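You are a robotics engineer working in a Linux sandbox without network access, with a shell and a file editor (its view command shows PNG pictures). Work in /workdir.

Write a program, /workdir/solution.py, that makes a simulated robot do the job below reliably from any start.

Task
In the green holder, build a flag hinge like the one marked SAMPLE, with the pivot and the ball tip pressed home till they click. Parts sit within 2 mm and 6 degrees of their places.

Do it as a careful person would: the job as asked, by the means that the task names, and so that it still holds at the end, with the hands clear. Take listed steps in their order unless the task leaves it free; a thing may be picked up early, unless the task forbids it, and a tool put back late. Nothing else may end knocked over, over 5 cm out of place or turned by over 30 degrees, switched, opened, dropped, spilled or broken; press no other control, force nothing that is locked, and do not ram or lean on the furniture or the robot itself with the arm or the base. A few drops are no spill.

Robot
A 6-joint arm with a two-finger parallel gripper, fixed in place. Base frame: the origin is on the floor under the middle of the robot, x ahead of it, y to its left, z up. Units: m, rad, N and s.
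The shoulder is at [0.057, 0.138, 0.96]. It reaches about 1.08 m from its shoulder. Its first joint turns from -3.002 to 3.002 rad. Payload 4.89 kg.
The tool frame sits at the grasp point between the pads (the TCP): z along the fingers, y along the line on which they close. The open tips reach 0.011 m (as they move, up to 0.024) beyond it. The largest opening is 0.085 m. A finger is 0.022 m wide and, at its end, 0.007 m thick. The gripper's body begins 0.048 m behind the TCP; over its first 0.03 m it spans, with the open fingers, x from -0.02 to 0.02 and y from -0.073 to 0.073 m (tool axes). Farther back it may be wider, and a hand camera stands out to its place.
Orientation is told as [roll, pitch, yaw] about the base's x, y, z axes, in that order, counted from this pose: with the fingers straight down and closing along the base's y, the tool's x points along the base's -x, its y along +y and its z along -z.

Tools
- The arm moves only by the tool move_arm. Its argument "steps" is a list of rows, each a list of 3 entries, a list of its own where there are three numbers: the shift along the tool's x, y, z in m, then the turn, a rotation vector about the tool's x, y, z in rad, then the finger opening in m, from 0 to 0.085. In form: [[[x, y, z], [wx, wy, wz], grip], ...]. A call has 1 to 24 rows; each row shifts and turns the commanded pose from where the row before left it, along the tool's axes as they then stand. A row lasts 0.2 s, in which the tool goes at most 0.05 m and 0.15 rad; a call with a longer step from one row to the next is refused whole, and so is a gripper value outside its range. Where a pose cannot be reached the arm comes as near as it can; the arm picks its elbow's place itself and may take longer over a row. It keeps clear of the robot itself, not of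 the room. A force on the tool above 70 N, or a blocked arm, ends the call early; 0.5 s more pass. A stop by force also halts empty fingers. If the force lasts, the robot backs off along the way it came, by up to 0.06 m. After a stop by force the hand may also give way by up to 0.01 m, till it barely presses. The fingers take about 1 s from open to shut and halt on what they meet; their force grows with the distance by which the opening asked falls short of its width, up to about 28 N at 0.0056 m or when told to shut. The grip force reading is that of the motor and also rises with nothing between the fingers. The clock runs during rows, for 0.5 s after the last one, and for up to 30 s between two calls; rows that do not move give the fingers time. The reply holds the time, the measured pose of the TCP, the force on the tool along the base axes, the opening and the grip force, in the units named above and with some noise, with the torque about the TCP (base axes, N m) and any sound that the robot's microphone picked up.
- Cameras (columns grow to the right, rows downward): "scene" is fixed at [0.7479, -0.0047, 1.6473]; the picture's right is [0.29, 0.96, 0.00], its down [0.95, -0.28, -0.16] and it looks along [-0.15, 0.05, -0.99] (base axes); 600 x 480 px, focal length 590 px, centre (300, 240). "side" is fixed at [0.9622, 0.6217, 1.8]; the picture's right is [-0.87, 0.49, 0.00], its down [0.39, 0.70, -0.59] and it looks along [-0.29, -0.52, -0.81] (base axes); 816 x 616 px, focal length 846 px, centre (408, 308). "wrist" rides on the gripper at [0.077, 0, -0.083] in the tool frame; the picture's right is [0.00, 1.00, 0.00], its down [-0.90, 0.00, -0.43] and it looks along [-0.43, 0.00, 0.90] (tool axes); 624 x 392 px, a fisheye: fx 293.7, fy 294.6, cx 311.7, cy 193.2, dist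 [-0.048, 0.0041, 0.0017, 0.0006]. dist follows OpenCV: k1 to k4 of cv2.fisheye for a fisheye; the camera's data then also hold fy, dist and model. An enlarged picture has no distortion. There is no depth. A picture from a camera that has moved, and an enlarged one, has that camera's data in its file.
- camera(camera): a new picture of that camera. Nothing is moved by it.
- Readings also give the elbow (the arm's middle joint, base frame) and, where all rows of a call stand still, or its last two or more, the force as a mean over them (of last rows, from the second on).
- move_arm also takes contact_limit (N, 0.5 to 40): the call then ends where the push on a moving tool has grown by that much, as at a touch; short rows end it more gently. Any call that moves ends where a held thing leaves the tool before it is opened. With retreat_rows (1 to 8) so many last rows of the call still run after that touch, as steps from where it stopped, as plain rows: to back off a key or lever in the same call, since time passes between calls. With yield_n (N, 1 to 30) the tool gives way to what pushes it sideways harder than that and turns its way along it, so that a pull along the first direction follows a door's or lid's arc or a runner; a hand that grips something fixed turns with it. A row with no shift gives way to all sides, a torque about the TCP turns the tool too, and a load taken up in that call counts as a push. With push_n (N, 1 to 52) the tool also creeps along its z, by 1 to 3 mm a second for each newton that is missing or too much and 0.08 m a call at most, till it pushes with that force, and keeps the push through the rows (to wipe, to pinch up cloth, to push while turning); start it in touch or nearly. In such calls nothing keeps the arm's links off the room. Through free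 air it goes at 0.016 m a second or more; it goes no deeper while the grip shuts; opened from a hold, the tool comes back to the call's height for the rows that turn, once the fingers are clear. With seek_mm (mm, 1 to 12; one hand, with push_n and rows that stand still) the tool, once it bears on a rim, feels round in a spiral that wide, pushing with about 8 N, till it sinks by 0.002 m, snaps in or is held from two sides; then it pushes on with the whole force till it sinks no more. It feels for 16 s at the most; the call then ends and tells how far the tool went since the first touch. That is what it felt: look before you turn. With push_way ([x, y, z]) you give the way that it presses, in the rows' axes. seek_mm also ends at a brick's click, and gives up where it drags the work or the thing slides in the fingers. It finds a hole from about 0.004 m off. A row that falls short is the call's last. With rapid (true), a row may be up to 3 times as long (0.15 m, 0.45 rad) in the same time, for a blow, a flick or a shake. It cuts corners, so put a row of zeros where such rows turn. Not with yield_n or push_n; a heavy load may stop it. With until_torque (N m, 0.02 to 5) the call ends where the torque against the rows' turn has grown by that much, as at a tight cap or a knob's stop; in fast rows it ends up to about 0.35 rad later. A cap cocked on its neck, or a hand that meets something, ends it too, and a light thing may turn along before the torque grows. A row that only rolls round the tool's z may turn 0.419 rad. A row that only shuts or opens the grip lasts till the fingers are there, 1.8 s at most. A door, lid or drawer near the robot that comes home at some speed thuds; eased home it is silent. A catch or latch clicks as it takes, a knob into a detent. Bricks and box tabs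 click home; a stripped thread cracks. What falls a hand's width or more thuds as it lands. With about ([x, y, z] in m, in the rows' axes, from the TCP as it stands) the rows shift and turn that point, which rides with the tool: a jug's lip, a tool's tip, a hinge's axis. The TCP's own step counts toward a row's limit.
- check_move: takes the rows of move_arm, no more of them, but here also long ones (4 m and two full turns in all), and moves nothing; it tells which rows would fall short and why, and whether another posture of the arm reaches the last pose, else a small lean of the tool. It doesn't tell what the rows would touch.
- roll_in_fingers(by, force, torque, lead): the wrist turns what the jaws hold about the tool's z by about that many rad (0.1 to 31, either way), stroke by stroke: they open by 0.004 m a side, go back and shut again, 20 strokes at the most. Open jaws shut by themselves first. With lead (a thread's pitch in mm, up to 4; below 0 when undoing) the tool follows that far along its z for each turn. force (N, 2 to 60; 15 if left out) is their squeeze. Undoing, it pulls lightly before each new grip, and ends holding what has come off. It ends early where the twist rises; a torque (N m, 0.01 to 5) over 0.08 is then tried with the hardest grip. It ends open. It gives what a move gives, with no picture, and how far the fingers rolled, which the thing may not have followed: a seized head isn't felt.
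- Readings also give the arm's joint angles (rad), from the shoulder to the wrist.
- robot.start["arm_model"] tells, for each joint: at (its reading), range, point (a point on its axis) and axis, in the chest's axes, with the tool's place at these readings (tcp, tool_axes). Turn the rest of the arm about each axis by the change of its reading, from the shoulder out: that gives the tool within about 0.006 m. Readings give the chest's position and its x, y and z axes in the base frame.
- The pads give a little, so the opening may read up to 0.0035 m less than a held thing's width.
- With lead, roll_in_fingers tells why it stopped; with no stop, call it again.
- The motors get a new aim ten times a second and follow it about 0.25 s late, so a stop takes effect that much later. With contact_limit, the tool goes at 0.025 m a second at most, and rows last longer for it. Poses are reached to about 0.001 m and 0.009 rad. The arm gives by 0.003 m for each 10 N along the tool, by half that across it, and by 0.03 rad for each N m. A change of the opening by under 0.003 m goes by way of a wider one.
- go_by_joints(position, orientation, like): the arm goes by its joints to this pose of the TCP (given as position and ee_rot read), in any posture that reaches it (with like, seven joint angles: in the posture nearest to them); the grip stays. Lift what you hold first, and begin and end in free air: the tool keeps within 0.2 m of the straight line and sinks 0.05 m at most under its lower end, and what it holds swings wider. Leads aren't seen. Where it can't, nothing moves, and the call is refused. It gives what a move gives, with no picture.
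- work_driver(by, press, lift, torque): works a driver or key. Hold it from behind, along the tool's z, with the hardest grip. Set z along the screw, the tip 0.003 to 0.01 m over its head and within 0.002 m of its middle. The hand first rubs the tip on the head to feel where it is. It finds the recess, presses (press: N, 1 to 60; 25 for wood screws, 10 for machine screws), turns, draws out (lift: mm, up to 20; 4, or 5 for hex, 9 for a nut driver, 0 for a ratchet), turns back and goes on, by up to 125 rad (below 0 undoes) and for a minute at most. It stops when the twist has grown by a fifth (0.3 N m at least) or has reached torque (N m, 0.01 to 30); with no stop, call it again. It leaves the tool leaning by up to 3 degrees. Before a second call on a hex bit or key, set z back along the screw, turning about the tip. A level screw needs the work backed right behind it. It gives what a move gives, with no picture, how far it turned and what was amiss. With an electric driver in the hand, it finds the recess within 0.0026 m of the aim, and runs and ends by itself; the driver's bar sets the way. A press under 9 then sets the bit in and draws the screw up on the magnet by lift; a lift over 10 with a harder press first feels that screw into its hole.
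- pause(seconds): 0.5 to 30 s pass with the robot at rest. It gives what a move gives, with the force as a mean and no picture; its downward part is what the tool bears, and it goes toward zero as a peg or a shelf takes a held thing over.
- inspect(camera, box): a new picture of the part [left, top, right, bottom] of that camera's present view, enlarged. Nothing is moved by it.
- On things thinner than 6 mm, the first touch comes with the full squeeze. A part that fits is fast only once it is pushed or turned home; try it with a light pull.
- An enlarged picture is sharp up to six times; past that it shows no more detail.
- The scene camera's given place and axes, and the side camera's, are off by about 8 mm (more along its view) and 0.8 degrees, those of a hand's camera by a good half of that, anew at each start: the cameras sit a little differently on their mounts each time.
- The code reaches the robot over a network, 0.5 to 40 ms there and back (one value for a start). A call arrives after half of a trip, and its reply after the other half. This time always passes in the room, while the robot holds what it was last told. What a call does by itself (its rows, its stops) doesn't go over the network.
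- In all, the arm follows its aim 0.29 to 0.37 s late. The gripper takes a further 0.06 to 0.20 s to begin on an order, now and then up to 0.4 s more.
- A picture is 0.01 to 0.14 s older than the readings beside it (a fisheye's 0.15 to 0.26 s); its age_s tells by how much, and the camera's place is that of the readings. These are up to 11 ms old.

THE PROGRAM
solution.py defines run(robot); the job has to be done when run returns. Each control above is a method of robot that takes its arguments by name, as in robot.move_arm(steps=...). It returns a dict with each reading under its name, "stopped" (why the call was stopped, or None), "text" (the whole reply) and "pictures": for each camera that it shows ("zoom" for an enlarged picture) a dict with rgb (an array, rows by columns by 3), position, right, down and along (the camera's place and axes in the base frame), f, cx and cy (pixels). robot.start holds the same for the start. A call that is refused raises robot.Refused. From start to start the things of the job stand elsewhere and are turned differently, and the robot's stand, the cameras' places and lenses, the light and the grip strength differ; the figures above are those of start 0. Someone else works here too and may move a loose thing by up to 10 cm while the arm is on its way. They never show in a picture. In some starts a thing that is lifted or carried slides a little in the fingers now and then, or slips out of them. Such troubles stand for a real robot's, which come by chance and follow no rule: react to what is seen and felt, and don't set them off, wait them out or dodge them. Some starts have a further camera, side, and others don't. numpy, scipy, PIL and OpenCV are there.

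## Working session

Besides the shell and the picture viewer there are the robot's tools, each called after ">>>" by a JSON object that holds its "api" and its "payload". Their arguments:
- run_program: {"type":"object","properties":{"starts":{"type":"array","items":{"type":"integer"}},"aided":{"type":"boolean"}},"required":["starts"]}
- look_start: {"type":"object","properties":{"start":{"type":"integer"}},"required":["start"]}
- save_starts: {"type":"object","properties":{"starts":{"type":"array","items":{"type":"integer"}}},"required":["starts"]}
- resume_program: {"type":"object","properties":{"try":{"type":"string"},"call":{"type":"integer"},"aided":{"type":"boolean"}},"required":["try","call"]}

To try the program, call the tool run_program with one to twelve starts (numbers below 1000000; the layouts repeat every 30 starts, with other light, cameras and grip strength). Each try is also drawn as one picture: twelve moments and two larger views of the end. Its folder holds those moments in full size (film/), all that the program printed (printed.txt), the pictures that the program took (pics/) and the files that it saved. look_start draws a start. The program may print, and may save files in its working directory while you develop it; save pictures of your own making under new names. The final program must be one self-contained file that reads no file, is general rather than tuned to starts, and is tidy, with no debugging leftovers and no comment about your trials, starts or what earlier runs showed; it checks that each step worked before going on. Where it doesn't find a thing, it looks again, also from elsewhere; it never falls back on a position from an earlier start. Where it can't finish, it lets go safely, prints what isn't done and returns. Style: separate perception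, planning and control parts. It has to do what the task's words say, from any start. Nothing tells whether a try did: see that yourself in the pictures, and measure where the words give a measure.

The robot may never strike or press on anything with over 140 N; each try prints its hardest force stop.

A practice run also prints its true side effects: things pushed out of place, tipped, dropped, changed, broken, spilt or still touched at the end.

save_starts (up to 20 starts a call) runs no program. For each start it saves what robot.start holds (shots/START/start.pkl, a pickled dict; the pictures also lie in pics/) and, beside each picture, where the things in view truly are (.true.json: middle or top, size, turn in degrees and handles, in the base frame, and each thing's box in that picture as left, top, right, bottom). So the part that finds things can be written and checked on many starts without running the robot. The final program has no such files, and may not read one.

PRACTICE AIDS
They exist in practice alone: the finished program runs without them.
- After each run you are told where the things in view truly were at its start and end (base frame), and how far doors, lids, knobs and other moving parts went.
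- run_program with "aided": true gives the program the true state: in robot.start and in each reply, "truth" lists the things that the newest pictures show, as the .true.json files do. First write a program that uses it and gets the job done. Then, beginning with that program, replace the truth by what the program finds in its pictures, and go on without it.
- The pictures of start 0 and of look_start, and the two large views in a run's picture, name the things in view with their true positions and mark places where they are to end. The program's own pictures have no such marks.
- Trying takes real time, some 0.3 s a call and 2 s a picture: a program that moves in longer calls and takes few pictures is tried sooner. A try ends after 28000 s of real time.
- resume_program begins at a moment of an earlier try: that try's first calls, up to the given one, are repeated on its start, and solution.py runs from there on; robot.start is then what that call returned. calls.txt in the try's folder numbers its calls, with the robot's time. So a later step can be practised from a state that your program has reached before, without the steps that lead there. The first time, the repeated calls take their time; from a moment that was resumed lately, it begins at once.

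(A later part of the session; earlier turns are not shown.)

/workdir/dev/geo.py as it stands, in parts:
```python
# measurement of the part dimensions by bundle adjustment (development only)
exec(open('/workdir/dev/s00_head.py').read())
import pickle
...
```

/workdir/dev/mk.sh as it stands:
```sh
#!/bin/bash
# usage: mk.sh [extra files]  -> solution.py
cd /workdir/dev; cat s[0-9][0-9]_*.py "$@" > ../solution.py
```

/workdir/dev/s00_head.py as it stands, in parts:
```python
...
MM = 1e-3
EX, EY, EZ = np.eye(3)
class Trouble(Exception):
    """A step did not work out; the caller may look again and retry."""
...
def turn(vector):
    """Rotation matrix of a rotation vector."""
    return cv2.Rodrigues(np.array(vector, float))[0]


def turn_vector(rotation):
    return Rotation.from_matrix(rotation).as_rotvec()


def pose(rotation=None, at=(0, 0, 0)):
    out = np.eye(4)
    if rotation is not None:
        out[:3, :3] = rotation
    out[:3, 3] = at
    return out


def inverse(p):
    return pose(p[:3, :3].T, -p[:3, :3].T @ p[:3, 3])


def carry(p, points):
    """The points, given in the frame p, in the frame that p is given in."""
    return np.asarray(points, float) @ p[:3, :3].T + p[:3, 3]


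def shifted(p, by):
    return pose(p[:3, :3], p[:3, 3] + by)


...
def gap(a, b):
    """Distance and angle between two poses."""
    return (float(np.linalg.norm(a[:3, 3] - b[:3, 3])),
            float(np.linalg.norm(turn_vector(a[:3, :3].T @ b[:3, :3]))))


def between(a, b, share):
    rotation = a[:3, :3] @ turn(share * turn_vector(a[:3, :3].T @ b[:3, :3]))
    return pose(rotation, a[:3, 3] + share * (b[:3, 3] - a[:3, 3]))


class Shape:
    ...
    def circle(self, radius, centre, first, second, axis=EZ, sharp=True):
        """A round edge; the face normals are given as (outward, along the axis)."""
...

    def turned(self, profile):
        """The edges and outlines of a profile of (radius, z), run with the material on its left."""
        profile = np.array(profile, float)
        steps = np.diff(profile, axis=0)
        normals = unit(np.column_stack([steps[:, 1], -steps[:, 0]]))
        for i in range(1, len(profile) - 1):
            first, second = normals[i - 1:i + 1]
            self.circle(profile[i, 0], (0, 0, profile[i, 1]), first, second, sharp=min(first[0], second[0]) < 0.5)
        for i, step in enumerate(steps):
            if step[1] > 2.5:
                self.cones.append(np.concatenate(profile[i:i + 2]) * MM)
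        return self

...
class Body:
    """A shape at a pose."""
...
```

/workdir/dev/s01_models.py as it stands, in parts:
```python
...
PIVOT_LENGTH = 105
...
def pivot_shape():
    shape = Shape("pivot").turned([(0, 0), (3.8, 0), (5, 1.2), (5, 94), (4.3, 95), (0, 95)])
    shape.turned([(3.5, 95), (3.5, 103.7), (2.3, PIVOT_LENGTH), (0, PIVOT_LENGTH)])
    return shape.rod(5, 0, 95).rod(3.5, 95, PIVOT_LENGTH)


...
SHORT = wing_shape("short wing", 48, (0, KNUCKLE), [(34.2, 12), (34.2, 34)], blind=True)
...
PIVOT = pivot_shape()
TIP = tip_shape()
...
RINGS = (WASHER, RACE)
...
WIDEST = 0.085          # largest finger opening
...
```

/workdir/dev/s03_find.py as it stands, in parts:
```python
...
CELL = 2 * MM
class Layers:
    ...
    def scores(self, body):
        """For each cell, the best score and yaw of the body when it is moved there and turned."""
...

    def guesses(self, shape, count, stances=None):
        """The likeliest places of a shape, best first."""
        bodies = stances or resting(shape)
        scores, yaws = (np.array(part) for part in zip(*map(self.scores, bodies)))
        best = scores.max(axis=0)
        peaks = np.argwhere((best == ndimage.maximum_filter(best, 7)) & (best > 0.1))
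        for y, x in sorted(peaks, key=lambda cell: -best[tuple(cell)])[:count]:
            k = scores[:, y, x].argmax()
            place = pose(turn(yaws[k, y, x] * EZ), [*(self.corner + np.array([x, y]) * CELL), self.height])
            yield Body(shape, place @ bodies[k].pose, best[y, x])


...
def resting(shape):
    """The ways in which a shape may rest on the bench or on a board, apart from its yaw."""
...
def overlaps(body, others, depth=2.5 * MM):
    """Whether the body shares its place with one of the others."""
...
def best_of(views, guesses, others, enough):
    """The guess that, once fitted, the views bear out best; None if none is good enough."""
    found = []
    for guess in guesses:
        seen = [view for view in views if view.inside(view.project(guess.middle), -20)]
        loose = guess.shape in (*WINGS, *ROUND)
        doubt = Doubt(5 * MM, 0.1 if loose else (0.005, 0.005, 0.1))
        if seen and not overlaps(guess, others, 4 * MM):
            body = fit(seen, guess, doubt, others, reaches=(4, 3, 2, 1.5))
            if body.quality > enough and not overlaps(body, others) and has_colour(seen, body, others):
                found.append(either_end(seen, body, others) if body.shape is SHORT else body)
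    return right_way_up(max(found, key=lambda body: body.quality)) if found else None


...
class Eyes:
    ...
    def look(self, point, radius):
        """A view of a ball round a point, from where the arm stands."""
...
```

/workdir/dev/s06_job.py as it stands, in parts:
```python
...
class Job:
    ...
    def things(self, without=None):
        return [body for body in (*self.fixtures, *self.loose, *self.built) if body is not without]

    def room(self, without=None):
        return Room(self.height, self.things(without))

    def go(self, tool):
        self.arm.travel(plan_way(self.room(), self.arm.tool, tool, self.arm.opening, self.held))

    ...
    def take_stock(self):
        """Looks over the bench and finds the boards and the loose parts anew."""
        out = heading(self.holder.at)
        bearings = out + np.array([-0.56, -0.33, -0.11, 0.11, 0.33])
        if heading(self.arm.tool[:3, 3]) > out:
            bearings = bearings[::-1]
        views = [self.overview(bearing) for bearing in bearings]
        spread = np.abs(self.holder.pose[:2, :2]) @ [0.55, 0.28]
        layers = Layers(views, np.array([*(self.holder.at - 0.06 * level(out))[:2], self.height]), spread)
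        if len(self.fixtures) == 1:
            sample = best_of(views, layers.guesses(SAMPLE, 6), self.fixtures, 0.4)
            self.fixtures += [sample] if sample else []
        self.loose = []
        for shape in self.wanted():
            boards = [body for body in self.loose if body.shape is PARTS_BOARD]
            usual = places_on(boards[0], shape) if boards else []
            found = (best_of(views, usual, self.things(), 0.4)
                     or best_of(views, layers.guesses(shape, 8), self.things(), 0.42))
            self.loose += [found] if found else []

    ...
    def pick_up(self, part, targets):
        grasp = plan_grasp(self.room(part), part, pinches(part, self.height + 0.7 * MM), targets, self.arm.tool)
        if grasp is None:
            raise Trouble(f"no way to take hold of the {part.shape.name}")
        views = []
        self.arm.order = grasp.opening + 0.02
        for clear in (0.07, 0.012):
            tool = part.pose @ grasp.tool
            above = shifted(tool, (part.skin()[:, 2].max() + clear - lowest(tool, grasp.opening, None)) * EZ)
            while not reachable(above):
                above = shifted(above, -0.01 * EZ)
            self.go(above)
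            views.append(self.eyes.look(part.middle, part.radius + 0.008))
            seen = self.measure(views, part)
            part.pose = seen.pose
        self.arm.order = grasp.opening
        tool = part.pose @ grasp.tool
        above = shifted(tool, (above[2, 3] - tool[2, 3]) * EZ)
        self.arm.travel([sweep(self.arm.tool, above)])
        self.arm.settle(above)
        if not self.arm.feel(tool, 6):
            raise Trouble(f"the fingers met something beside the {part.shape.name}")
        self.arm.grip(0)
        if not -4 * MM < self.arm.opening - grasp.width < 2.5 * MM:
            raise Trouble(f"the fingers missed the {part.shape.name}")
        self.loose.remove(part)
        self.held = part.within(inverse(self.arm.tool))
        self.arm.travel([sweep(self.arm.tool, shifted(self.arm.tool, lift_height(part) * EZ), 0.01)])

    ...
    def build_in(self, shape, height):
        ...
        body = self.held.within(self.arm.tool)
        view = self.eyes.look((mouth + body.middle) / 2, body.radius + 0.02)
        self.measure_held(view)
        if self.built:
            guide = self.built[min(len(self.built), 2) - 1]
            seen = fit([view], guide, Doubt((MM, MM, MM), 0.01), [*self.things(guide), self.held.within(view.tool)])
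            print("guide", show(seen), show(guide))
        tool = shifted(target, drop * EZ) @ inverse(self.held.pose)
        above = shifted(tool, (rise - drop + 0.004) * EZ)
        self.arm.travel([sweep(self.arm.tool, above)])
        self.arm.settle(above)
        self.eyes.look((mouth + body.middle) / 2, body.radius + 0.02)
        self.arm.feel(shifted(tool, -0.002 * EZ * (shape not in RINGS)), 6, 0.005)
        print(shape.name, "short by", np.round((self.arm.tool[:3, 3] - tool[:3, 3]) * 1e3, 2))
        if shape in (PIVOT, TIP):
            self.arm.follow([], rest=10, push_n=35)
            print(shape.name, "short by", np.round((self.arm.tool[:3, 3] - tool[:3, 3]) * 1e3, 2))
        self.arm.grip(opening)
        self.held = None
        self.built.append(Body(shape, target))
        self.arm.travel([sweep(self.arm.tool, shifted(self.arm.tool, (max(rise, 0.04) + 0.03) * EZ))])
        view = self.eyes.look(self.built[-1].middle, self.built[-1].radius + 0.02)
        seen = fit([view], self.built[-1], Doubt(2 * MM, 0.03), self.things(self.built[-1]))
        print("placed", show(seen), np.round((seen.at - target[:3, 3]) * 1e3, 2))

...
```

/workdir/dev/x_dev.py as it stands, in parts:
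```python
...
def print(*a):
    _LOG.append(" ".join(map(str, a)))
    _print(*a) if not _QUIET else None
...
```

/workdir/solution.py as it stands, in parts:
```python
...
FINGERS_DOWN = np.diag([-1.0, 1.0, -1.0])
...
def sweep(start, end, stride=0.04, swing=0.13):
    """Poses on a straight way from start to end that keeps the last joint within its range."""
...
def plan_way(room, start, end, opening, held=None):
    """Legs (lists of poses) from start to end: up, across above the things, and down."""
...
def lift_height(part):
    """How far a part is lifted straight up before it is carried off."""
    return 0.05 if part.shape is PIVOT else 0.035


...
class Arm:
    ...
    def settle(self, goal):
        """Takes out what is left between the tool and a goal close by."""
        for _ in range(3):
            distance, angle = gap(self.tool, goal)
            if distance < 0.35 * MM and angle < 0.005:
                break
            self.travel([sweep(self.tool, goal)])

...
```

```bash
cd /workdir; grep -E "short hinge|long hinge" pics/all.txt | awk '{print $1, $(NF-2)}' | sort | uniq -c; grep -n "Your\|heard" -r runs/00[789]*/log.txt | head -5
cat > dev/s05_arm.py <<'EOF'

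# ======================================================================================
# Control: the arm and the gripper
# ======================================================================================

CREEP = 3.1 * MM        # how far a pushing tool goes through free air in one row
GIVE = 0.3 * MM         # how far the arm gives for each newton along the tool


class Arm:
    """Moves the tool by poses in the base frame, and keeps the newest readings.

    Rows count from the pose that the motors were last told, the aim, and every move ends a
    little off it by chance. So the aim is tracked apart from the measured pose of the tool.
    """

    def __init__(self, robot):
        self.robot = robot
        self.heard = ""
        self._read(robot.start)
        self.aim, self.aim_known = self.tool, True
        self.order = min(self.opening, WIDEST)      # the opening that the fingers are told

    def _read(self, reply):
        rotation = Rotation.from_euler("xyz", reply["ee_rot"]).as_matrix() @ FINGERS_DOWN
        self.tool = pose(rotation, reply["position"])
        self.opening = reply["gripper_width"]
        self.force = np.array(reply.get("mean force", reply["force"]))
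        self.stopped = reply["stopped"]
        self.heard += str(reply.get("heard") or "")

    def _track_aim(self, told, pushed):
        """Updates the aim after a call that was to end at the pose told."""
        distance, angle = gap(self.aim, told)
        miss = self.tool[:3, 3] - told[:3, 3]
        twist = gap(self.tool, told)[1]
        share = 1 if twist > 0.025 else 0.3 if angle > 0.004 else 0
        rotation = between(told, self.tool, share)[:3, :3]
        if self.stopped or pushed:
            self.aim, self.aim_known = pose(rotation, self.tool[:3, 3] - GIVE * self.force), False
        elif distance > MM:
            share = 0.3 if self.aim_known and np.linalg.norm(miss) < 2 * MM else 1
            self.aim, self.aim_known = pose(rotation, told[:3, 3] + share * miss), True
        else:
            self.aim = pose(rotation, told[:3, 3])

    def follow(self, poses, rest=0, **options):
        """Runs through the poses, a row each, then stands for some rows. False if stopped."""
        poses = [self.aim, *poses]
        poses += poses[-1:] * rest
        steps = [inverse(a) @ b for a, b in itertools.pairwise(poses)]
        rows = [[s[:3, 3].tolist(), turn_vector(s[:3, :3]).tolist(), self.order] for s in steps]
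        for first in range(0, len(rows), 24):
            self._read(self.robot.move_arm(steps=rows[first:first + 24], **options))
            if self.stopped or first + 24 >= len(rows):
                self._track_aim(poses[min(first + 24, len(rows))], "push_n" in options)
                return not self.stopped

    def travel(self, legs):
        """Runs through legs in free air, with a row of rest at each corner."""
        if not self.follow([p for leg in legs for p in leg + leg[-1:]], rest=2):
            raise Trouble(f"the arm was stopped on its way: {self.stopped}")

    def move(self, goal, stride=0.04):
        self.travel([sweep(self.aim, goal, stride)])

    def shift(self, by, stride=0.02):
        self.move(shifted(self.aim, by), stride)

    def align(self, point, goal, tolerance):
        """Steps up and down until a point in the tool frame stands plumb over the goal."""
        for attempt in range(16):
            if np.linalg.norm((goal - carry(self.tool, point))[:2]) < tolerance * (1 + attempt / 12):
                break
            expected = self.aim[:3, 3] + self.tool[:3, :3] @ point
            self.shift(goal - expected + (1 - attempt % 2) * 2 * MM * EZ)

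    def feel(self, goal, limit, stride=0.01):
        """Moves straight to the goal; returns False if a touch of limit newtons ended the move."""
        return self.follow(sweep(self.aim, goal, stride), contact_limit=limit)

    def push(self, force, rows, **options):
        """Creeps straight down, which keeps the tool's place sideways, and pushes with a force."""
        way = -self.aim[2, :3]
        self.follow([], rest=rows, push_n=force, push_way=way.tolist(), **options)

    def sink(self, depth, force):
        """Creeps down by a depth or until it gets no further; returns what is left of the depth."""
        floor, before = self.tool[2, 3] - depth, np.inf
        while min(self.tool[2, 3] - floor, before - self.tool[2, 3]) > 0.8 * MM:
            before = self.tool[2, 3]
            self.push(force, int(np.clip((before - floor) / CREEP, 2, 20)))
            if self.stopped:
                break
        return self.tool[2, 3] - floor

    def grip(self, opening):
        self.order = float(np.clip(opening, 0, WIDEST))
        self.follow([], rest=4)
EOF
python - <<'EOF'
import re
p='/workdir/dev/s00_head.py'; s=open(p).read()
s=s.replace('''    def turned(self, profile):
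        """The edges and outlines of a profile of (radius, z), run with the material on its left."""''','''    def turned(self, profile, rounded=False):
        """The edges and outlines of a profile of (radius, z), run with the material on its left."""''')
s=s.replace('''            self.circle(profile[i, 0], (0, 0, profile[i, 1]), first, second, sharp=min(first[0], second[0]) < 0.5)''','''            sharp = not rounded or min(first[0], second[0]) < 0.5
            self.circle(profile[i, 0], (0, 0, profile[i, 1]), first, second, sharp=sharp)''')
open(p,'w').write(s)
p='/workdir/dev/s01_models.py'; s=open(p).read()
s=s.replace('(4.3, 95), (0, 95)])','(4.3, 95), (0, 95)], rounded=True)').replace('(0, PIVOT_LENGTH)])','(0, PIVOT_LENGTH)], rounded=True)')
open(p,'w').write(s)
p='/workdir/dev/s03_find.py'; s=open(p).read()
s=s.replace('''    def guesses(self, shape, count, stances=None):
        """The likeliest places of a shape, best first."""
        bodies = stances or resting(shape)''','''    def guesses(self, shape, count, others=()):
        """The likeliest places of a shape that the other things leave free, best first."""
        bodies = resting(shape)''')
s=s.replace('''        for y, x in sorted(peaks, key=lambda cell: -best[tuple(cell)])[:count]:
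            k = scores[:, y, x].argmax()
            place = pose(turn(yaws[k, y, x] * EZ), [*(self.corner + np.array([x, y]) * CELL), self.height])
            yield Body(shape, place @ bodies[k].pose, best[y, x])
''','''        found = []
        for y, x in sorted(peaks, key=lambda cell: -best[tuple(cell)])[:8 * count]:
            k = scores[:, y, x].argmax()
            place = pose(turn(yaws[k, y, x] * EZ), [*(self.corner + np.array([x, y]) * CELL), self.height])
            guess = Body(shape, place @ bodies[k].pose, best[y, x])
            if len(found) < count and not overlaps(guess, others, 4 * MM):
                found.append(guess)
        return found
''')
open(p,'w').write(s)
p='/workdir/dev/s06_job.py'; s=open(p).read()
s=s.replace("layers.guesses(shape, 8), self.things(), 0.42","layers.guesses(shape, 8, self.things()), self.things(), 0.42")
s=s.replace("plan_way(self.room(), self.arm.tool, tool","plan_way(self.room(), self.arm.aim, tool")
s=s.replace('''        self.arm.travel([sweep(self.arm.tool, above)])
        self.arm.settle(above)
        if not self.arm.feel(tool, 6):
            raise''','''        self.arm.move(above)
        self.arm.feel(tool, 6)
        if self.arm.tool[2, 3] > tool[2, 3] + 2 * MM:
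            raise''')
s=s.replace("self.arm.travel([sweep(self.arm.tool, shifted(self.arm.tool, lift_height(part) * EZ), 0.01)])","self.arm.shift(lift_height(part) * EZ, 0.01)")
a=s.index("        above = shifted(tool, (rise - drop + 0.004) * EZ)"); b=s.index("        view = self.eyes.look(self.built[-1].middle")
s=s[:a]+'''        above = shifted(tool, (rise - drop + 0.003) * EZ)
        self.arm.move(above)
        bias = -0.6 * MM * target[:3, 0] * (shape is SHORT)
        self.arm.align(self.held.at, mouth + bias + 3 * MM * EZ, 0.35 * MM if shape is SHORT else 0.6 * MM)
        self.eyes.look((mouth + body.middle) / 2, body.radius + 0.02)
        left = self.arm.sink(self.arm.tool[2, 3] - tool[2, 3] + 0.002 * (shape not in RINGS), 5)
        print(shape.name, "short by", np.round((self.arm.tool[:3, 3] - tool[:3, 3]) * 1e3, 2))
        if shape in (PIVOT, TIP):
            self.arm.heard = ""
            for force in (15, 25, 35, 45, 52):
                self.arm.push(force, 8)
                print(shape.name, force, "short by", np.round((self.arm.tool[:3, 3] - tool[:3, 3]) * 1e3, 2), self.arm.heard)
                if "click" in self.arm.heard:
                    break
            self.arm.push(3, 6)
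        self.arm.grip(opening)
        self.held = None
        self.built.append(Body(shape, target))
        self.arm.shift((max(rise, 0.04) + 0.03) * EZ)
'''+s[b:]
open(p,'w').write(s)
EOF
cd dev; ./mk.sh x_dev.py; python -c "exec(open('/workdir/solution.py').read())"
```

```text
      1 long 10
     28 long 3
      1 long 90
     24 short 0
      1 short 10
      1 short 17
      1 short 74
      1 short 9
      2 short 90
116:   #73 t142.2 move_arm[5]  p[0.8582, 0.0831, 0.9243] F[-0.19, -0.16, 0.55] w0.0198 g0.1  {'heard': 'thud'}
```

>>> {"api": "run_program", "payload": {"starts": [0]}}

```text
start 0: the program crashed; ended at 284 s after 157 calls; force stops 0; side effects: none; picture: runs/010_start0/film.png
truly, at the start (base frame, m): short hinge wing middle [0.706, -0.068, 0.773], turned 164.0 degrees; brass washer middle [0.702, 0.222, 0.771], turned -98.0 degrees; black ball race middle [0.696, 0.176, 0.774], turned -98.0 degrees; brass washer middle [0.689, 0.131, 0.771], turned -98.0 degrees; long hinge wing middle [0.743, 0.009, 0.772], turned 179.0 degrees; stepped pivot middle [0.749, 0.204, 0.812], turned -98.0 degrees; ball tip middle [0.749, 0.158, 0.775], turned 85.0 degrees; parts board middle [0.718, 0.173, 0.772], turned -98.0 degrees
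truly, at the end (base frame, m): short hinge wing middle [0.86, 0.066, 0.781], turned -90.0 degrees; brass washer middle [0.86, 0.085, 0.805], turned -108.0 degrees; black ball race middle [0.86, 0.085, 0.811], turned -109.0 degrees; brass washer middle [0.86, 0.085, 0.816], turned -89.0 degrees; long hinge wing middle [0.86, 0.119, 0.841], turned 90.0 degrees; stepped pivot middle [0.86, 0.085, 0.823], turned -105.0 degrees; ball tip middle [0.749, 0.158, 0.775], turned 86.0 degrees; parts board middle [0.718, 0.173, 0.772], turned -97.0 degrees; parts board middle [0.82, -0.105, 0.768], turned -90.0 degrees
truly, parts that move: press ram slides from 0 (shut) to 86 (open) mm: -0 at the start, -0 to -0 on the way, -0 at the end
> build_in ball tip
Traceback (most recent call last):
  File "solution.py", line 1479, in run
    _run(_Spy(robot))
    ~~~~^^^^^^^^^^^^^
  File "solution.py", line 1421, in run
    job.do()
    ~~~~~~^^
  File "solution.py", line 1415, in do
    self.build_in(shape, height)
    ~~~~~~~~~~~~~^^^^^^^^^^^^^^^
  File "solution.py", line 1466, in g
    r = f(s, *a, **k)
  File "solution.py", line 1367, in build_in
    part = next(body for body in self.loose if body.shape is shape)
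StopIteration
```

```bash
cd /workdir; cat runs/010*/log.txt | cut -c1-200 | sed -n '/> take_stock/,$p' | grep -v "view" | sed -E "s/move_arm//; s/'push_way': \[[^]]*\]//; s/\{'push_n': ([0-9]+), \}/push\1/" | sed -n 7,200p
```

```text
       holder [860.0, 84.5, 757.5] ax [-0.001, 0.001, 1.0] yaw -89.9 q 0.73
       sample [985.0, -39.7, 747.6] ax [-0.008, -0.006, 1.0] yaw -90.2 q 0.67
       parts board [717.7, 172.4, 749.7] ax [-0.0, 0.001, 1.0] yaw -97.8 q 0.87
       peg board [820.0, -105.7, 750.1] ax [0.002, 0.0, 1.0] yaw -89.9 q 0.96
       pivot [748.8, 204.0, 760.4] ax [0.002, -0.003, 1.0] yaw -97.4 q 0.73
       ball race [695.6, 175.9, 770.5] ax [0.016, -0.041, 0.999] yaw -95.9 q 0.87
       washer [702.2, 221.1, 770.0] ax [-0.046, -0.014, 0.999] yaw -95.1 q 1.00
       washer [689.4, 130.0, 770.8] ax [0.004, -0.022, 1.0] yaw -93.0 q 0.99
       long wing [778.4, 8.1, 751.1] ax [-0.061, 0.001, 0.998] yaw 179.2 q 0.85
       short wing [724.7, -73.6, 750.8] ax [-0.007, 0.002, 1.0] yaw 164.0 q 0.74
< take_stock 23s
> build_in short wing
> pick_up short wing [724.7, -73.6, 750.8] ax [-0.007, 0.002, 1.0] yaw 164.0 q 0.74
   #29 t77.7 [15]  p[0.7245, -0.0732, 0.8908] F[-0.03, -0.52, -0.06] w0.0524 g0.1  
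      fit [13] short wing [724.6, -73.3, 749.8] ax [-0.001, -0.0, 1.0] yaw 164.1 q 0.93 moved [-0.1, 0.3, -0.0]
   #31 t79.6 [5]  p[0.7248, -0.0724, 0.8313] F[0.21, 0.14, -0.42] w0.0524 g0.1  
      fit [13, 14] short wing [724.6, -73.3, 750.1] ax [-0.002, 0.0, 1.0] yaw 164.0 q 0.90 moved [-0.0, 0.0, 0.3]
   #33 t81.3 [4]  p[0.7248, -0.0723, 0.8314] F[0.29, -0.04, 0.06] w0.0324 g0.0  
   #34 t83.4 [4] {'contact_limit': 6} p[0.724, -0.0731, 0.7953] F[0.1, -1.1, 0.4] w0.0324 g0.1  
   #35 t85.2 [4]  p[0.724, -0.073, 0.7953] F[-0.13, -0.07, 0.02] w0.0199 g28.0  
   #36 t87.2 [7]  p[0.7232, -0.0725, 0.8306] F[-0.16, 0.13, -1.35] w0.0199 g28.5  
   #37 t92.9 [24]  p[0.8598, 0.0842, 0.8408] F[-0.7, 0.1, -1.9] w0.0199 g28.0  
   #38 t94.2 [3]  p[0.8598, 0.0842, 0.8409] F[0.27, 0.14, -1.39] w0.0199 g27.9  
> measure_held
      fit [15] short wing [859.7, 85.1, 794.7] ax [0.001, 0.011, 1.0] yaw -90.0 q 0.86 moved [-0.1, 0.5, -1.0]
      held short wing [-1.1, -0.1, 46.2] ax [-0.007, 0.003, -1.0] yaw 0.2 q 0.86
   #40 t95.8 [4]  p[0.8608, 0.0833, 0.8232] F[-0.16, -0.13, -1.91] w0.0199 g27.1  
   #41 t97.2 [4]  p[0.8601, 0.0845, 0.8247] F[-0.27, 0.28, -1.17] w0.0199 g28.1  
   #42 t98.6 [4]  p[0.8599, 0.0836, 0.8231] F[0.08, -0.29, -1.15] w0.0199 g27.8  
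   #44 t100.5 [6] push5 p[0.86, 0.0837, 0.8104] F[0.32, -0.03, -1.4] w0.0199 g28.0  
   #45 t101.5 [2] push5 p[0.86, 0.0838, 0.8063] F[-0.08, 0.24, -1.53] w0.0199 g27.7  
   #46 t102.6 [2] push5 p[0.8602, 0.0838, 0.8033] F[-0.05, 0.28, -0.17] w0.0199 g27.9  
   #47 t103.6 [2] push5 p[0.8602, 0.0838, 0.8033] F[-0.42, -0.02, 3.62] w0.0199 g27.4  
short wing short by [ 0.25  0.57 -0.42]
   #48 t106.1 [4]  p[0.8602, 0.0838, 0.8033] F[0.31, -0.23, -0.21] w0.0305 g0.1  
   #49 t108.1 [7]  p[0.8615, 0.0847, 0.8706] F[-0.25, 0.02, 0.08] w0.0305 g0.2  
      fit [17] short wing [860.4, 84.6, 756.2] ax [-0.003, 0.014, 1.0] yaw -90.1 q 0.84 moved [0.5, 0.1, -1.4]
placed short wing [860.4, 84.6, 756.2] ax [-0.003, 0.014, 1.0] yaw -90.1 q 0.84 [ 0.46  0.09 -1.36]
> build_in pivot
> pick_up pivot [748.8, 204.0, 760.4] ax [0.002, -0.003, 1.0] yaw -97.4 q 0.73
   #51 t111.3 [10]  p[0.7486, 0.2047, 0.9593] F[-0.38, 0.43, 0.31] w0.0423 g0.2  
      fit [18] pivot [749.1, 205.3, 758.7] ax [0.001, -0.004, 1.0] yaw -97.4 q 0.84 moved [0.2, 0.2, 0.2]
   #53 t113.3 [5]  p[0.7494, 0.2034, 0.8992] F[0.29, 0.14, 0.13] w0.0423 g0.0  
      fit [18, 19] pivot [749.2, 205.1, 759.3] ax [0.001, -0.005, 1.0] yaw -97.4 q 0.84 moved [0.1, -0.1, 1.7]
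   #55 t115.0 [4]  p[0.7494, 0.2034, 0.8993] F[0.21, 0.3, 0.17] w0.0225 g0.1  
   #56 t117.7 [6] {'contact_limit': 6} p[0.7483, 0.2027, 0.8502] F[0.4, -0.7, -0.5] w0.0225 g0.0  
   #57 t119.5 [4]  p[0.7485, 0.2027, 0.8502] F[0.57, 0.0, 0.19] w0.0103 g27.8  
   #58 t121.9 [9]  p[0.7473, 0.2033, 0.9003] F[-0.16, -0.4, -0.52] w0.0103 g27.3  
   #59 t125.5 [14]  p[0.8583, 0.0817, 0.9159] F[0.22, 0.03, -0.79] w0.0103 g27.8  
> measure_held
      fit [20] pivot [858.9, 82.7, 825.2] ax [-0.006, 0.01, 1.0] yaw -103.7 q 0.83 moved [0.8, -2.6, 2.2]
      held pivot [-1.3, -0.4, 90.7] ax [-0.007, 0.004, -1.0] yaw 14.0 q 0.83
      fit [20] short wing [860.5, 84.3, 756.7] ax [-0.003, 0.01, 1.0] yaw -90.0 q 0.82 moved [0.5, -0.2, -0.8]
guide short wing [860.5, 84.3, 756.7] ax [-0.003, 0.01, 1.0] yaw -90.0 q 0.82 short wing [860.0, 84.5, 757.5] ax [-0.001, 0.001, 1.0] yaw -89.9 q 0.00
   #61 t127.3 [4]  p[0.8598, 0.0824, 0.8967] F[0.18, -0.13, -0.84] w0.0103 g28.0  
   #63 t130.4 [12] push5 p[0.8597, 0.0828, 0.8728] F[0.32, 0.59, -0.33] w0.0103 g27.8  
   #64 t132.0 [5] push5 p[0.8599, 0.0826, 0.8623] F[-0.15, 0.9, -0.37] w0.0103 g28.1  
   #65 t133.0 [2] push5 p[0.8598, 0.0826, 0.8604] F[-0.02, 1.29, 1.98] w0.0103 g27.2  {'heard': 'snap'}
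   #66 t134.1 [2] push5 p[0.8598, 0.0827, 0.8604] F[0.21, 2.88, 3.42] w0.0103 g27.9  
pivot short by [-0.04 -0.02  1.23]
   #67 t136.3 [8] push15 p[0.86, 0.0829, 0.8602] F[-1.24, 2.89, 12.73] w0.0103 g27.6  
pivot 15 short by [0.16 0.18 1.03] 
   #68 t138.5 [8] push25 p[0.8602, 0.0821, 0.8483] F[-2.34, 1.36, 17.59] w0.0103 g26.9  
pivot 25 short by [  0.36  -0.62 -10.87] 
   #69 t140.7 [8] push35 p[0.8607, 0.0822, 0.8281] F[-4.5, 0.64, 22.19] w0.0103 g27.8  
pivot 35 short by [  0.86  -0.52 -31.07] 
   #70 t143.0 [8] push45 p[0.8607, 0.0822, 0.8281] F[-11.39, 0.81, 43.1] w0.0103 g27.8  
pivot 45 short by [  0.86  -0.52 -31.07] 
   #71 t145.2 [8] push52 p[0.8607, 0.0822, 0.8281] F[-13.33, 0.9, 50.67] w0.0103 g27.7  
pivot 52 short by [  0.86  -0.52 -31.07] 
   #72 t147.0 [6] push3 p[0.8606, 0.0822, 0.8282] F[-2.35, 0.19, 13.55] w0.0103 g27.6  {'heard': 'pop'}
   #73 t148.8 [4]  p[0.8602, 0.0821, 0.8267] F[0.16, 0.14, 0.82] w0.0207 g0.1  {'heard': 'snap'}
   #74 t150.9 [7]  p[0.8594, 0.0824, 0.8967] F[-0.11, 0.13, 0.26] w0.0207 g0.2  
      fit [22] pivot [860.3, 84.7, 768.9] ax [-0.001, 0.005, 1.0] yaw -104.9 q 0.77 moved [0.3, 0.2, 0.3]
placed pivot [860.3, 84.7, 768.9] ax [-0.001, 0.005, 1.0] yaw -104.9 q 0.77 [0.35 0.17 0.35]
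> build_in washer
> pick_up washer [702.2, 221.1, 770.0] ax [-0.046, -0.014, 0.999] yaw -95.1 q 1.00
   #76 t155.4 [16]  p[0.7015, 0.2208, 0.8669] F[0.24, 0.09, -0.52] w0.0516 g0.1  
      fit [23] washer [701.7, 220.8, 771.6] ax [-0.014, 0.03, 0.999] yaw -95.2 q 0.98 moved [0.5, -1.3, 2.7]
   #78 t157.3 [5]  p[0.7019, 0.2193, 0.8106] F[0.22, 0.1, -0.46] w0.0522 g0.0  
      fit [23, 24] washer [701.9, 220.6, 772.0] ax [-0.009, 0.037, 0.999] yaw -95.2 q 0.98 moved [0.2, -0.2, 0.4]
   #80 t159.0 [4]  p[0.7015, 0.2215, 0.8109] F[0.22, -0.14, 0.05] w0.0317 g0.1  
   #81 t160.4 [2] {'contact_limit': 6} p[0.702, 0.2223, 0.7925] F[0.3, -0.3, 0.8] w0.0317 g0.1  
   #82 t162.2 [4]  p[0.702, 0.2224, 0.7925] F[-0.05, -0.27, -0.15] w0.0199 g27.2  
   #83 t164.3 [7]  p[0.7021, 0.2233, 0.8252] F[-0.29, -0.02, 0.04] w0.0199 g27.9  
   #84 t167.5 [12]  p[0.8605, 0.0867, 0.9209] F[0.32, -0.37, 0.2] w0.0199 g27.6  
> measure_held
      fit [25] washer [860.6, 86.5, 899.4] ax [0.007, -0.019, 1.0] yaw -104.3 q 0.96 moved [-0.6, 1.5, -2.0]
      held washer [0.1, -0.1, 21.5] ax [0.028, -0.001, -1.0] yaw 29.6 q 0.96
      fit [25] pivot [860.1, 84.8, 769.0] ax [-0.001, 0.003, 1.0] yaw -104.9 q 0.88 moved [0.1, 0.3, 0.5]
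guide pivot [860.1, 84.8, 769.0] ax [-0.001, 0.003, 1.0] yaw -104.9 q 0.88 pivot [860.0, 84.5, 768.5] ax [-0.001, 0.001, 1.0] yaw -104.9 q 0.00
   #86 t169.2 [4]  p[0.8605, 0.0857, 0.8981] F[-0.02, -0.12, -0.07] w0.0199 g27.7  
   #87 t170.6 [4]  p[0.8607, 0.0857, 0.9001] F[-0.22, 0.19, 0.0] w0.0199 g27.9  
   #88 t172.1 [4]  p[0.8593, 0.0851, 0.8984] F[0.03, -0.03, 0.27] w0.0199 g27.4  
   #90 t176.8 [20] push5 p[0.8592, 0.0849, 0.8571] F[0.3, -0.35, 0.08] w0.0199 g27.6  
   #91 t179.2 [9] push5 p[0.8599, 0.0846, 0.8387] F[0.33, 0.01, 0.09] w0.0199 g27.7  
   #92 t180.4 [3] push5 p[0.8593, 0.0848, 0.8324] F[0.38, -0.01, 0.12] w0.0199 g28.2  
   #93 t181.4 [2] push5 p[0.8598, 0.0847, 0.8279] F[0.38, -0.36, 0.07] w0.0199 g27.1  
washer short by [ 0.13 -0.53 -1.19]
   #94 t183.3 [4]  p[0.8598, 0.0848, 0.8279] F[0.07, -0.11, -0.09] w0.0302 g0.1  
   #95 t185.7 [9]  p[0.8589, 0.0852, 0.929] F[-0.25, 0.24, 0.08] w0.0302 g0.1  
      fit [27] washer [860.2, 84.4, 804.5] ax [-0.002, 0.026, 1.0] yaw -104.9 q 0.90 moved [0.3, -0.2, 1.0]
placed washer [860.2, 84.4, 804.5] ax [-0.002, 0.026, 1.0] yaw -104.9 q 0.90 [ 0.28 -0.22  0.95]
> build_in ball race
> pick_up ball race [695.6, 175.9, 770.5] ax [0.016, -0.041, 0.999] yaw -95.9 q 0.87
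   #97 t188.8 [10]  p[0.6961, 0.1728, 0.8715] F[0.2, 0.2, -0.3] w0.0516 g0.1  
      fit [28] ball race [695.2, 176.7, 769.4] ax [0.001, -0.003, 1.0] yaw -95.9 q 0.97 moved [-0.4, 0.8, -2.1]
   #99 t190.7 [5]  p[0.6961, 0.177, 0.8117] F[0.43, 0.12, -0.52] w0.0516 g0.0  
      fit [28, 29] ball race [695.2, 176.4, 769.6] ax [-0.015, 0.032, 0.999] yaw -95.8 q 0.98 moved [0.0, -0.3, 0.3]
   #101 t192.4 [4]  p[0.695, 0.1773, 0.8119] F[-0.13, 0.01, 0.07] w0.0316 g0.0  
   #102 t193.9 [3] {'contact_limit': 6} p[0.695, 0.1785, 0.7893] F[-0.2, 0.9, 0.0] w0.0316 g0.1  
   #103 t195.8 [4]  p[0.695, 0.1785, 0.7894] F[0.17, -0.03, 0.26] w0.02 g27.7  
   #104 t197.8 [7]  p[0.6944, 0.1777, 0.8237] F[-0.35, -0.14, -0.11] w0.02 g28.3  
   #105 t200.8 [11]  p[0.863, 0.087, 0.9218] F[0.5, -0.3, 0.32] w0.02 g26.9  
> measure_held
      fit [30] ball race [863.5, 85.6, 902.2] ax [0.005, -0.0, 1.0] yaw -104.2 q 0.92 moved [0.0, -1.1, 1.3]
      held ball race [1.3, -0.0, 19.6] ax [0.006, -0.008, -1.0] yaw 29.3 q 0.92
      fit [30] pivot [860.3, 85.1, 768.8] ax [-0.001, 0.002, 1.0] yaw -104.9 q 0.89 moved [0.3, 0.6, 0.3]
guide pivot [860.3, 85.1, 768.8] ax [-0.001, 0.002, 1.0] yaw -104.9 q 0.89 pivot [860.0, 84.5, 768.5] ax [-0.001, 0.001, 1.0] yaw -104.9 q 0.00
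   #107 t202.5 [4]  p[0.8596, 0.0862, 0.8957] F[0.24, -0.02, -0.38] w0.02 g28.0  
   #109 t207.2 [20] push5 p[0.8595, 0.0861, 0.8533] F[0.17, 0.01, -0.06] w0.02 g27.8  
   #110 t209.2 [7] push5 p[0.86, 0.0863, 0.8392] F[0.13, -0.21, -0.1] w0.02 g27.4  
   #111 t210.3 [2] push5 p[0.8598, 0.0863, 0.8353] F[-0.05, -0.05, -0.25] w0.02 g28.3  
   #112 t211.3 [2] push5 p[0.8599, 0.0862, 0.8313] F[-0.03, -0.1, 0.04] w0.02 g27.7  
ball race short by [0.52 0.23 0.45]
   #113 t213.1 [4]  p[0.8598, 0.0862, 0.8313] F[-0.19, -0.06, -0.12] w0.0296 g0.1  
   #114 t215.3 [8]  p[0.8585, 0.0858, 0.9275] F[-0.45, -0.05, 0.23] w0.0296 g0.1  
      fit [32] ball race [860.2, 85.0, 806.4] ax [-0.002, -0.003, 1.0] yaw -104.9 q 0.94 moved [0.3, 0.4, -0.2]
placed ball race [860.2, 85.0, 806.4] ax [-0.002, -0.003, 1.0] yaw -104.9 q 0.94 [ 0.28  0.41 -0.17]
> build_in washer
> pick_up washer [689.4, 130.0, 770.8] ax [0.004, -0.022, 1.0] yaw -93.0 q 0.99
   #116 t218.6 [10]  p[0.6899, 0.1297, 0.8686] F[0.54, 0.09, -0.39] w0.0516 g0.1  
      fit [33] washer [689.4, 129.7, 772.0] ax [-0.002, 0.03, 1.0] yaw -93.0 q 0.97 moved [0.0, -0.3, 0.2]
   #118 t220.5 [5]  p[0.6878, 0.1318, 0.8124] F[0.39, 0.09, -0.11] w0.0516 g0.1  
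      fit [33, 34] washer [689.3, 129.7, 771.8] ax [-0.001, 0.032, 1.0] yaw -92.9 q 0.97 moved [-0.1, 0.0, -0.2]
   #120 t222.2 [4]  p[0.6905, 0.1299, 0.8104] F[-0.23, -0.01, 0.04] w0.0315 g0.0  
   #121 t223.7 [3] {'contact_limit': 6} p[0.6915, 0.1299, 0.7892] F[0.1, -0.2, -0.2] w0.0315 g0.0  
   #122 t225.5 [4]  p[0.6914, 0.1298, 0.7893] F[-0.47, -0.73, 0.09] w0.0198 g27.6  
   #123 t227.5 [7]  p[0.6925, 0.1291, 0.8238] F[-0.2, 0.09, 0.0] w0.0198 g27.7  
   #124 t230.5 [11]  p[0.8618, 0.0821, 0.9208] F[0.05, 0.07, -0.05] w0.0198 g28.1  
> measure_held
      fit [35] washer [861.3, 83.4, 902.4] ax [0.005, -0.014, 1.0] yaw -91.1 q 0.87 moved [1.3, -1.2, 2.1]
      held washer [-1.4, 0.0, 18.4] ax [0.018, 0.006, -1.0] yaw 16.3 q 0.87
      fit [35] pivot [859.8, 85.5, 768.7] ax [0.002, -0.001, 1.0] yaw -104.9 q 0.89 moved [-0.2, 0.9, 0.2]
guide pivot [859.8, 85.5, 768.7] ax [0.002, -0.001, 1.0] yaw -104.9 q 0.89 pivot [860.0, 84.5, 768.5] ax [-0.001, 0.001, 1.0] yaw -104.9 q 0.00
   #126 t232.2 [4]  p[0.8614, 0.0855, 0.8937] F[0.19, -0.06, -0.25] w0.0198 g27.5  
   #127 t233.7 [4]  p[0.8599, 0.0837, 0.8969] F[-0.06, -0.41, 0.23] w0.0198 g27.5  
   #129 t238.0 [18] push5 p[0.8602, 0.0833, 0.8595] F[0.35, -0.3, 0.04] w0.0198 g27.6  
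   #130 t239.8 [6] push5 p[0.8595, 0.0834, 0.8467] F[0.13, -0.16, 0.07] w0.0198 g27.6  
   #131 t240.8 [2] push5 p[0.8595, 0.0834, 0.8433] F[0.3, -0.6, 0.07] w0.0198 g27.5  
   #132 t241.8 [2] push5 p[0.8597, 0.0834, 0.8395] F[0.33, -0.46, -0.05] w0.0198 g28.0  
washer short by [-0.63 -0.2  -0.58]
   #133 t243.7 [4]  p[0.8597, 0.0834, 0.8395] F[0.15, -0.02, -0.08] w0.0299 g0.1  
   #134 t245.9 [8]  p[0.8601, 0.0829, 0.9287] F[-0.15, 0.01, 0.0] w0.0299 g0.0  
      fit [37] washer [860.4, 83.9, 816.2] ax [-0.008, 0.044, 0.999] yaw -89.9 q 0.98 moved [0.4, -0.7, 1.7]
placed washer [860.4, 83.9, 816.2] ax [-0.008, 0.044, 0.999] yaw -89.9 q 0.98 [ 0.43 -0.66  1.67]
> build_in long wing
> pick_up long wing [778.4, 8.1, 751.1] ax [-0.061, 0.001, 0.998] yaw 179.2 q 0.85
   #136 t251.0 [20]  p[0.7749, 0.0085, 0.8904] F[-0.16, -0.08, 0.21] w0.0523 g0.0  
      fit [38] long wing [778.4, 8.4, 749.9] ax [-0.056, 0.0, 0.998] yaw 179.4 q 0.91 moved [-0.1, 0.3, -0.2]
   #138 t252.9 [5]  p[0.7758, 0.0082, 0.8297] F[0.12, -0.07, -0.02] w0.0523 g0.1  
      fit [38, 39] long wing [778.3, 8.4, 750.3] ax [-0.058, 0.001, 0.998] yaw 179.4 q 0.86 moved [-0.0, -0.0, 0.4]
   #140 t254.6 [4]  p[0.7759, 0.0095, 0.8328] F[0.19, 0.17, -0.13] w0.0324 g0.0  
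   #141 t256.8 [4] {'contact_limit': 6} p[0.7761, 0.0075, 0.7961] F[-0.9, 0.6, 0.1] w0.0324 g0.0  
   #142 t258.8 [4]  p[0.7761, 0.0076, 0.7959] F[-0.12, 0.25, 0.01] w0.0201 g28.3  
   #143 t260.8 [7]  p[0.7754, 0.0076, 0.831] F[-0.23, 0.15, -1.71] w0.0201 g28.0  
   #144 t265.9 [21]  p[0.8589, 0.0853, 0.9417] F[0.03, 0.09, -1.68] w0.0201 g27.5  
> measure_held
      fit [40] long wing [859.4, 84.9, 896.7] ax [-0.016, 0.012, 1.0] yaw 89.5 q 0.58 moved [0.6, -0.5, -0.4]
      held long wing [-0.1, 0.2, 45.0] ax [0.005, -0.01, -1.0] yaw 1.3 q 0.58
      fit [40] pivot [859.8, 84.3, 768.7] ax [0.003, -0.0, 1.0] yaw -104.9 q 0.70 moved [-0.2, -0.2, 0.2]
guide pivot [859.8, 84.3, 768.7] ax [0.003, -0.0, 1.0] yaw -104.9 q 0.70 pivot [860.0, 84.5, 768.5] ax [-0.001, 0.001, 1.0] yaw -104.9 q 0.00
   #146 t267.6 [4]  p[0.8591, 0.0856, 0.9211] F[0.28, 0.01, -1.99] w0.0201 g27.4  
   #147 t269.0 [4]  p[0.859, 0.0846, 0.9228] F[-0.09, -0.09, -1.45] w0.0201 g27.9  
   #148 t270.4 [4]  p[0.86, 0.0844, 0.9213] F[-0.05, 0.06, -1.69] w0.0201 g27.3  
   #150 t274.9 [19] push5 p[0.8605, 0.0843, 0.8814] F[0.15, -0.08, -1.63] w0.0201 g27.9  
   #151 t276.8 [6] push5 p[0.86, 0.0844, 0.8685] F[0.34, -0.29, -1.75] w0.0201 g28.0  
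   #152 t277.8 [2] push5 p[0.8603, 0.0847, 0.8646] F[-0.1, -0.41, -1.63] w0.0201 g27.9  
   #153 t278.8 [2] push5 p[0.8602, 0.0846, 0.8628] F[-0.28, 0.11, 1.07] w0.0201 g28.1  
   #154 t279.9 [2] push5 p[0.8603, 0.0846, 0.8628] F[-0.93, 0.06, 3.53] w0.0201 g27.6  
long wing short by [0.2  0.11 0.27]
   #155 t282.1 [4]  p[0.8603, 0.0846, 0.8628] F[-0.13, -0.12, 0.09] w0.0304 g0.1  
   #156 t284.3 [8]  p[0.8589, 0.0837, 0.9445] F[-0.47, 0.15, 0.15] w0.0304 g0.0  
      fit [42] long wing [860.0, 85.0, 816.7] ax [0.0, -0.005, 1.0] yaw 90.1 q 0.87 moved [0.0, 0.4, -0.8]
placed long wing [860.0, 85.0, 816.7] ax [0.0, -0.005, 1.0] yaw 90.1 q 0.87 [ 0.04  0.41 -0.8 ]
> build_in ball tip
```

View /workdir/runs/010_start0/film.png

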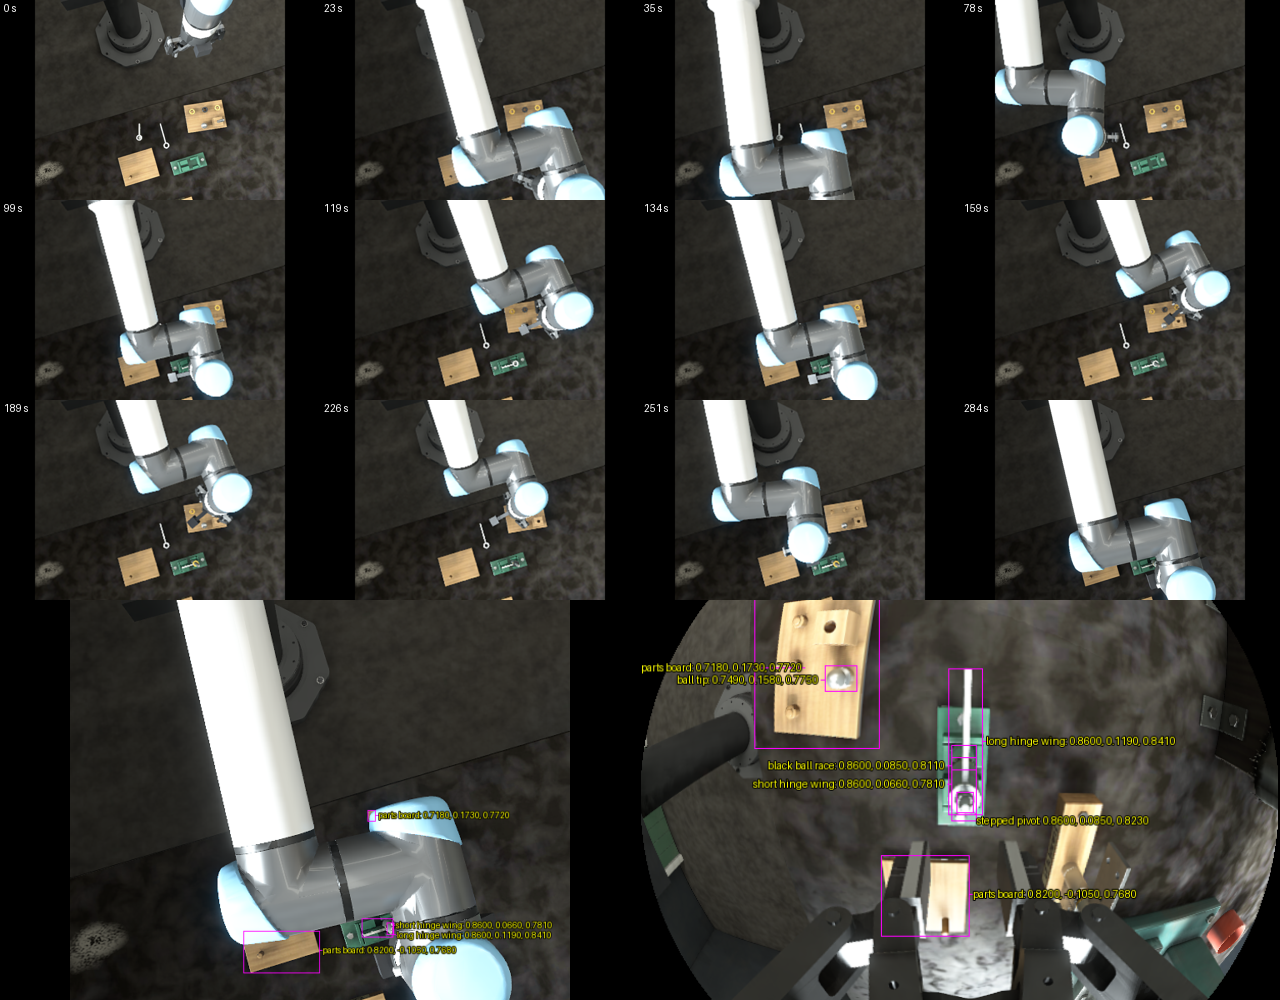

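```bash
cd /workdir; sed -n 60,76p runs/010_start0/calls.txt | cut -c1-200; cat > dev/x_e3.py <<'EOF'

def run(robot):
    arm = Arm(robot); arm.order = 0.0
    def rep(n): print(n, np.round(arm.tool[:3,3]*1e3,1), arm.force, arm.heard, arm.stopped or ""); arm.heard = ""
    r0 = robot.move_arm
    def mv(**kw):
        r = r0(**kw)
        if r.get("heard"): print("   TEXT", r["text"][-300:].replace("\n", " | "), repr(r["heard"]))
        return r
    class R: move_arm = staticmethod(mv)
    arm.robot = R
    rep("start")
    for i in range(3): arm.push(2, 2); rep("push2")
    for i in range(2): arm.push(4, 4); rep("push4")
    for i in range(2): arm.push(8, 4); rep("push8")
    arm.push(1, 5); rep("push1")
    for i in range(5): arm.follow([shifted(arm.aim, 0.0012*EZ)], rest=3); rep("up")
    for i in range(3): arm.follow([shifted(arm.aim, 0.003*EZ)], rest=3); rep("up3")
EOF
cd dev; ./mk.sh x_e3.py
```

```text
60 125.5 s inspect
61 127.3 s move_arm
62 127.3 s inspect
63 130.4 s move_arm
64 132.0 s move_arm
65 133.0 s move_arm
66 134.1 s move_arm
67 136.3 s move_arm
68 138.5 s move_arm
69 140.7 s move_arm
70 143.0 s move_arm
71 145.2 s move_arm
72 147.0 s move_arm
73 148.8 s move_arm
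74 150.9 s move_arm
75 150.9 s inspect
76 155.4 s move_arm
```

>>> {"api": "resume_program", "payload": {"try": "010_start0", "call": 63}}

```text
start 0: the program ran to its end; ended at 152 s after 16 calls; force stops 0; side effects: fl pin is still touched; picture: runs/011_start0/film.png
truly, at the start (base frame, m): short hinge wing middle [0.706, -0.068, 0.773], turned 164.0 degrees; brass washer middle [0.702, 0.222, 0.771], turned -98.0 degrees; black ball race middle [0.696, 0.176, 0.774], turned -98.0 degrees; brass washer middle [0.689, 0.131, 0.771], turned -98.0 degrees; long hinge wing middle [0.743, 0.009, 0.772], turned 179.0 degrees; stepped pivot middle [0.749, 0.204, 0.812], turned -98.0 degrees; ball tip middle [0.749, 0.158, 0.775], turned 85.0 degrees; parts board middle [0.718, 0.173, 0.772], turned -98.0 degrees
truly, at the end (base frame, m): short hinge wing middle [0.86, 0.065, 0.796], turned -89.0 degrees; brass washer middle [0.702, 0.221, 0.771], turned -98.0 degrees; black ball race middle [0.695, 0.176, 0.774], turned -98.0 degrees; brass washer middle [0.689, 0.13, 0.771], turned -98.0 degrees; long hinge wing middle [0.743, 0.009, 0.772], turned 179.0 degrees; stepped pivot middle [0.86, 0.083, 0.838], turned -106.0 degrees; ball tip middle [0.748, 0.158, 0.775], turned 85.0 degrees; parts board middle [0.717, 0.173, 0.772], turned -98.0 degrees; parts board middle [0.82, -0.105, 0.768], turned -90.0 degrees; raking hook middle [1.24, 0.229, 0.937], turned -87.0 degrees
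truly, parts that move: press ram slides from 0 (shut) to 86 (open) mm: -0 at the start, -0 to -0 on the way, -0 at the end
start [859.8  82.4 883.9] [ 0.32  0.53 -0.3 ]  
push2 [859.9  82.4 882.4] [-0.08  0.09 -0.78]  
push2 [860.   82.7 880.1] [ 0.07 -0.12 -0.47]  
push2 [860.1  82.5 878.8] [ 0.17  0.21 -0.71]  
push4 [860.1  82.8 872.8] [ 0.26  0.13 -0.18]  
push4 [859.9  82.5 870. ] [0.34 1.36 1.28]  
   TEXT _force: 27.7 | joint angles: [-0.065, 0.86, 0.0, 1.038, 1.897, 1.566, -1.621] | elbow: [0.3832, -0.0121, 1.2348] | joints allow a turn about the tool's z of: [4.538, -1.396] | chest position: [-0.0004, -0.0001, 0.9602] | chest axes: [[1.0, 0.0, 0.0002], [0.0, 1.0, -0.0001], [-0.0002, 0.0001, 1.0]] | heard: snap 'snap'
push8 [859.9  83.2 869. ] [-0.24  2.67  4.84] snap 
push8 [860.   83.4 868.8] [-0.48  3.56  7.23]  
push1 [859.7  82.9 869.1] [0.11 2.62 1.86]  
up [859.6  82.3 869.9] [ 0.14  1.44 -1.03]  
up [859.4  82.2 871.2] [ 0.17 -0.02 -2.08]  
up [859.4  82.2 871.2] [-0.02  0.23 -1.87]  
up [860.1  82.2 873.1] [-0.15 -0.08 -1.87]  
up [859.7  81.7 875. ] [ 0.34  0.5  -1.81]  
up3 [859.4  81.6 877.8] [ 0.19  0.04 -2.31]  
up3 [859.7  81.7 880.6] [ 0.12  0.05 -1.69]  
up3 [859.8  81.5 884.1] [ 0.02  0.09 -2.32]
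```

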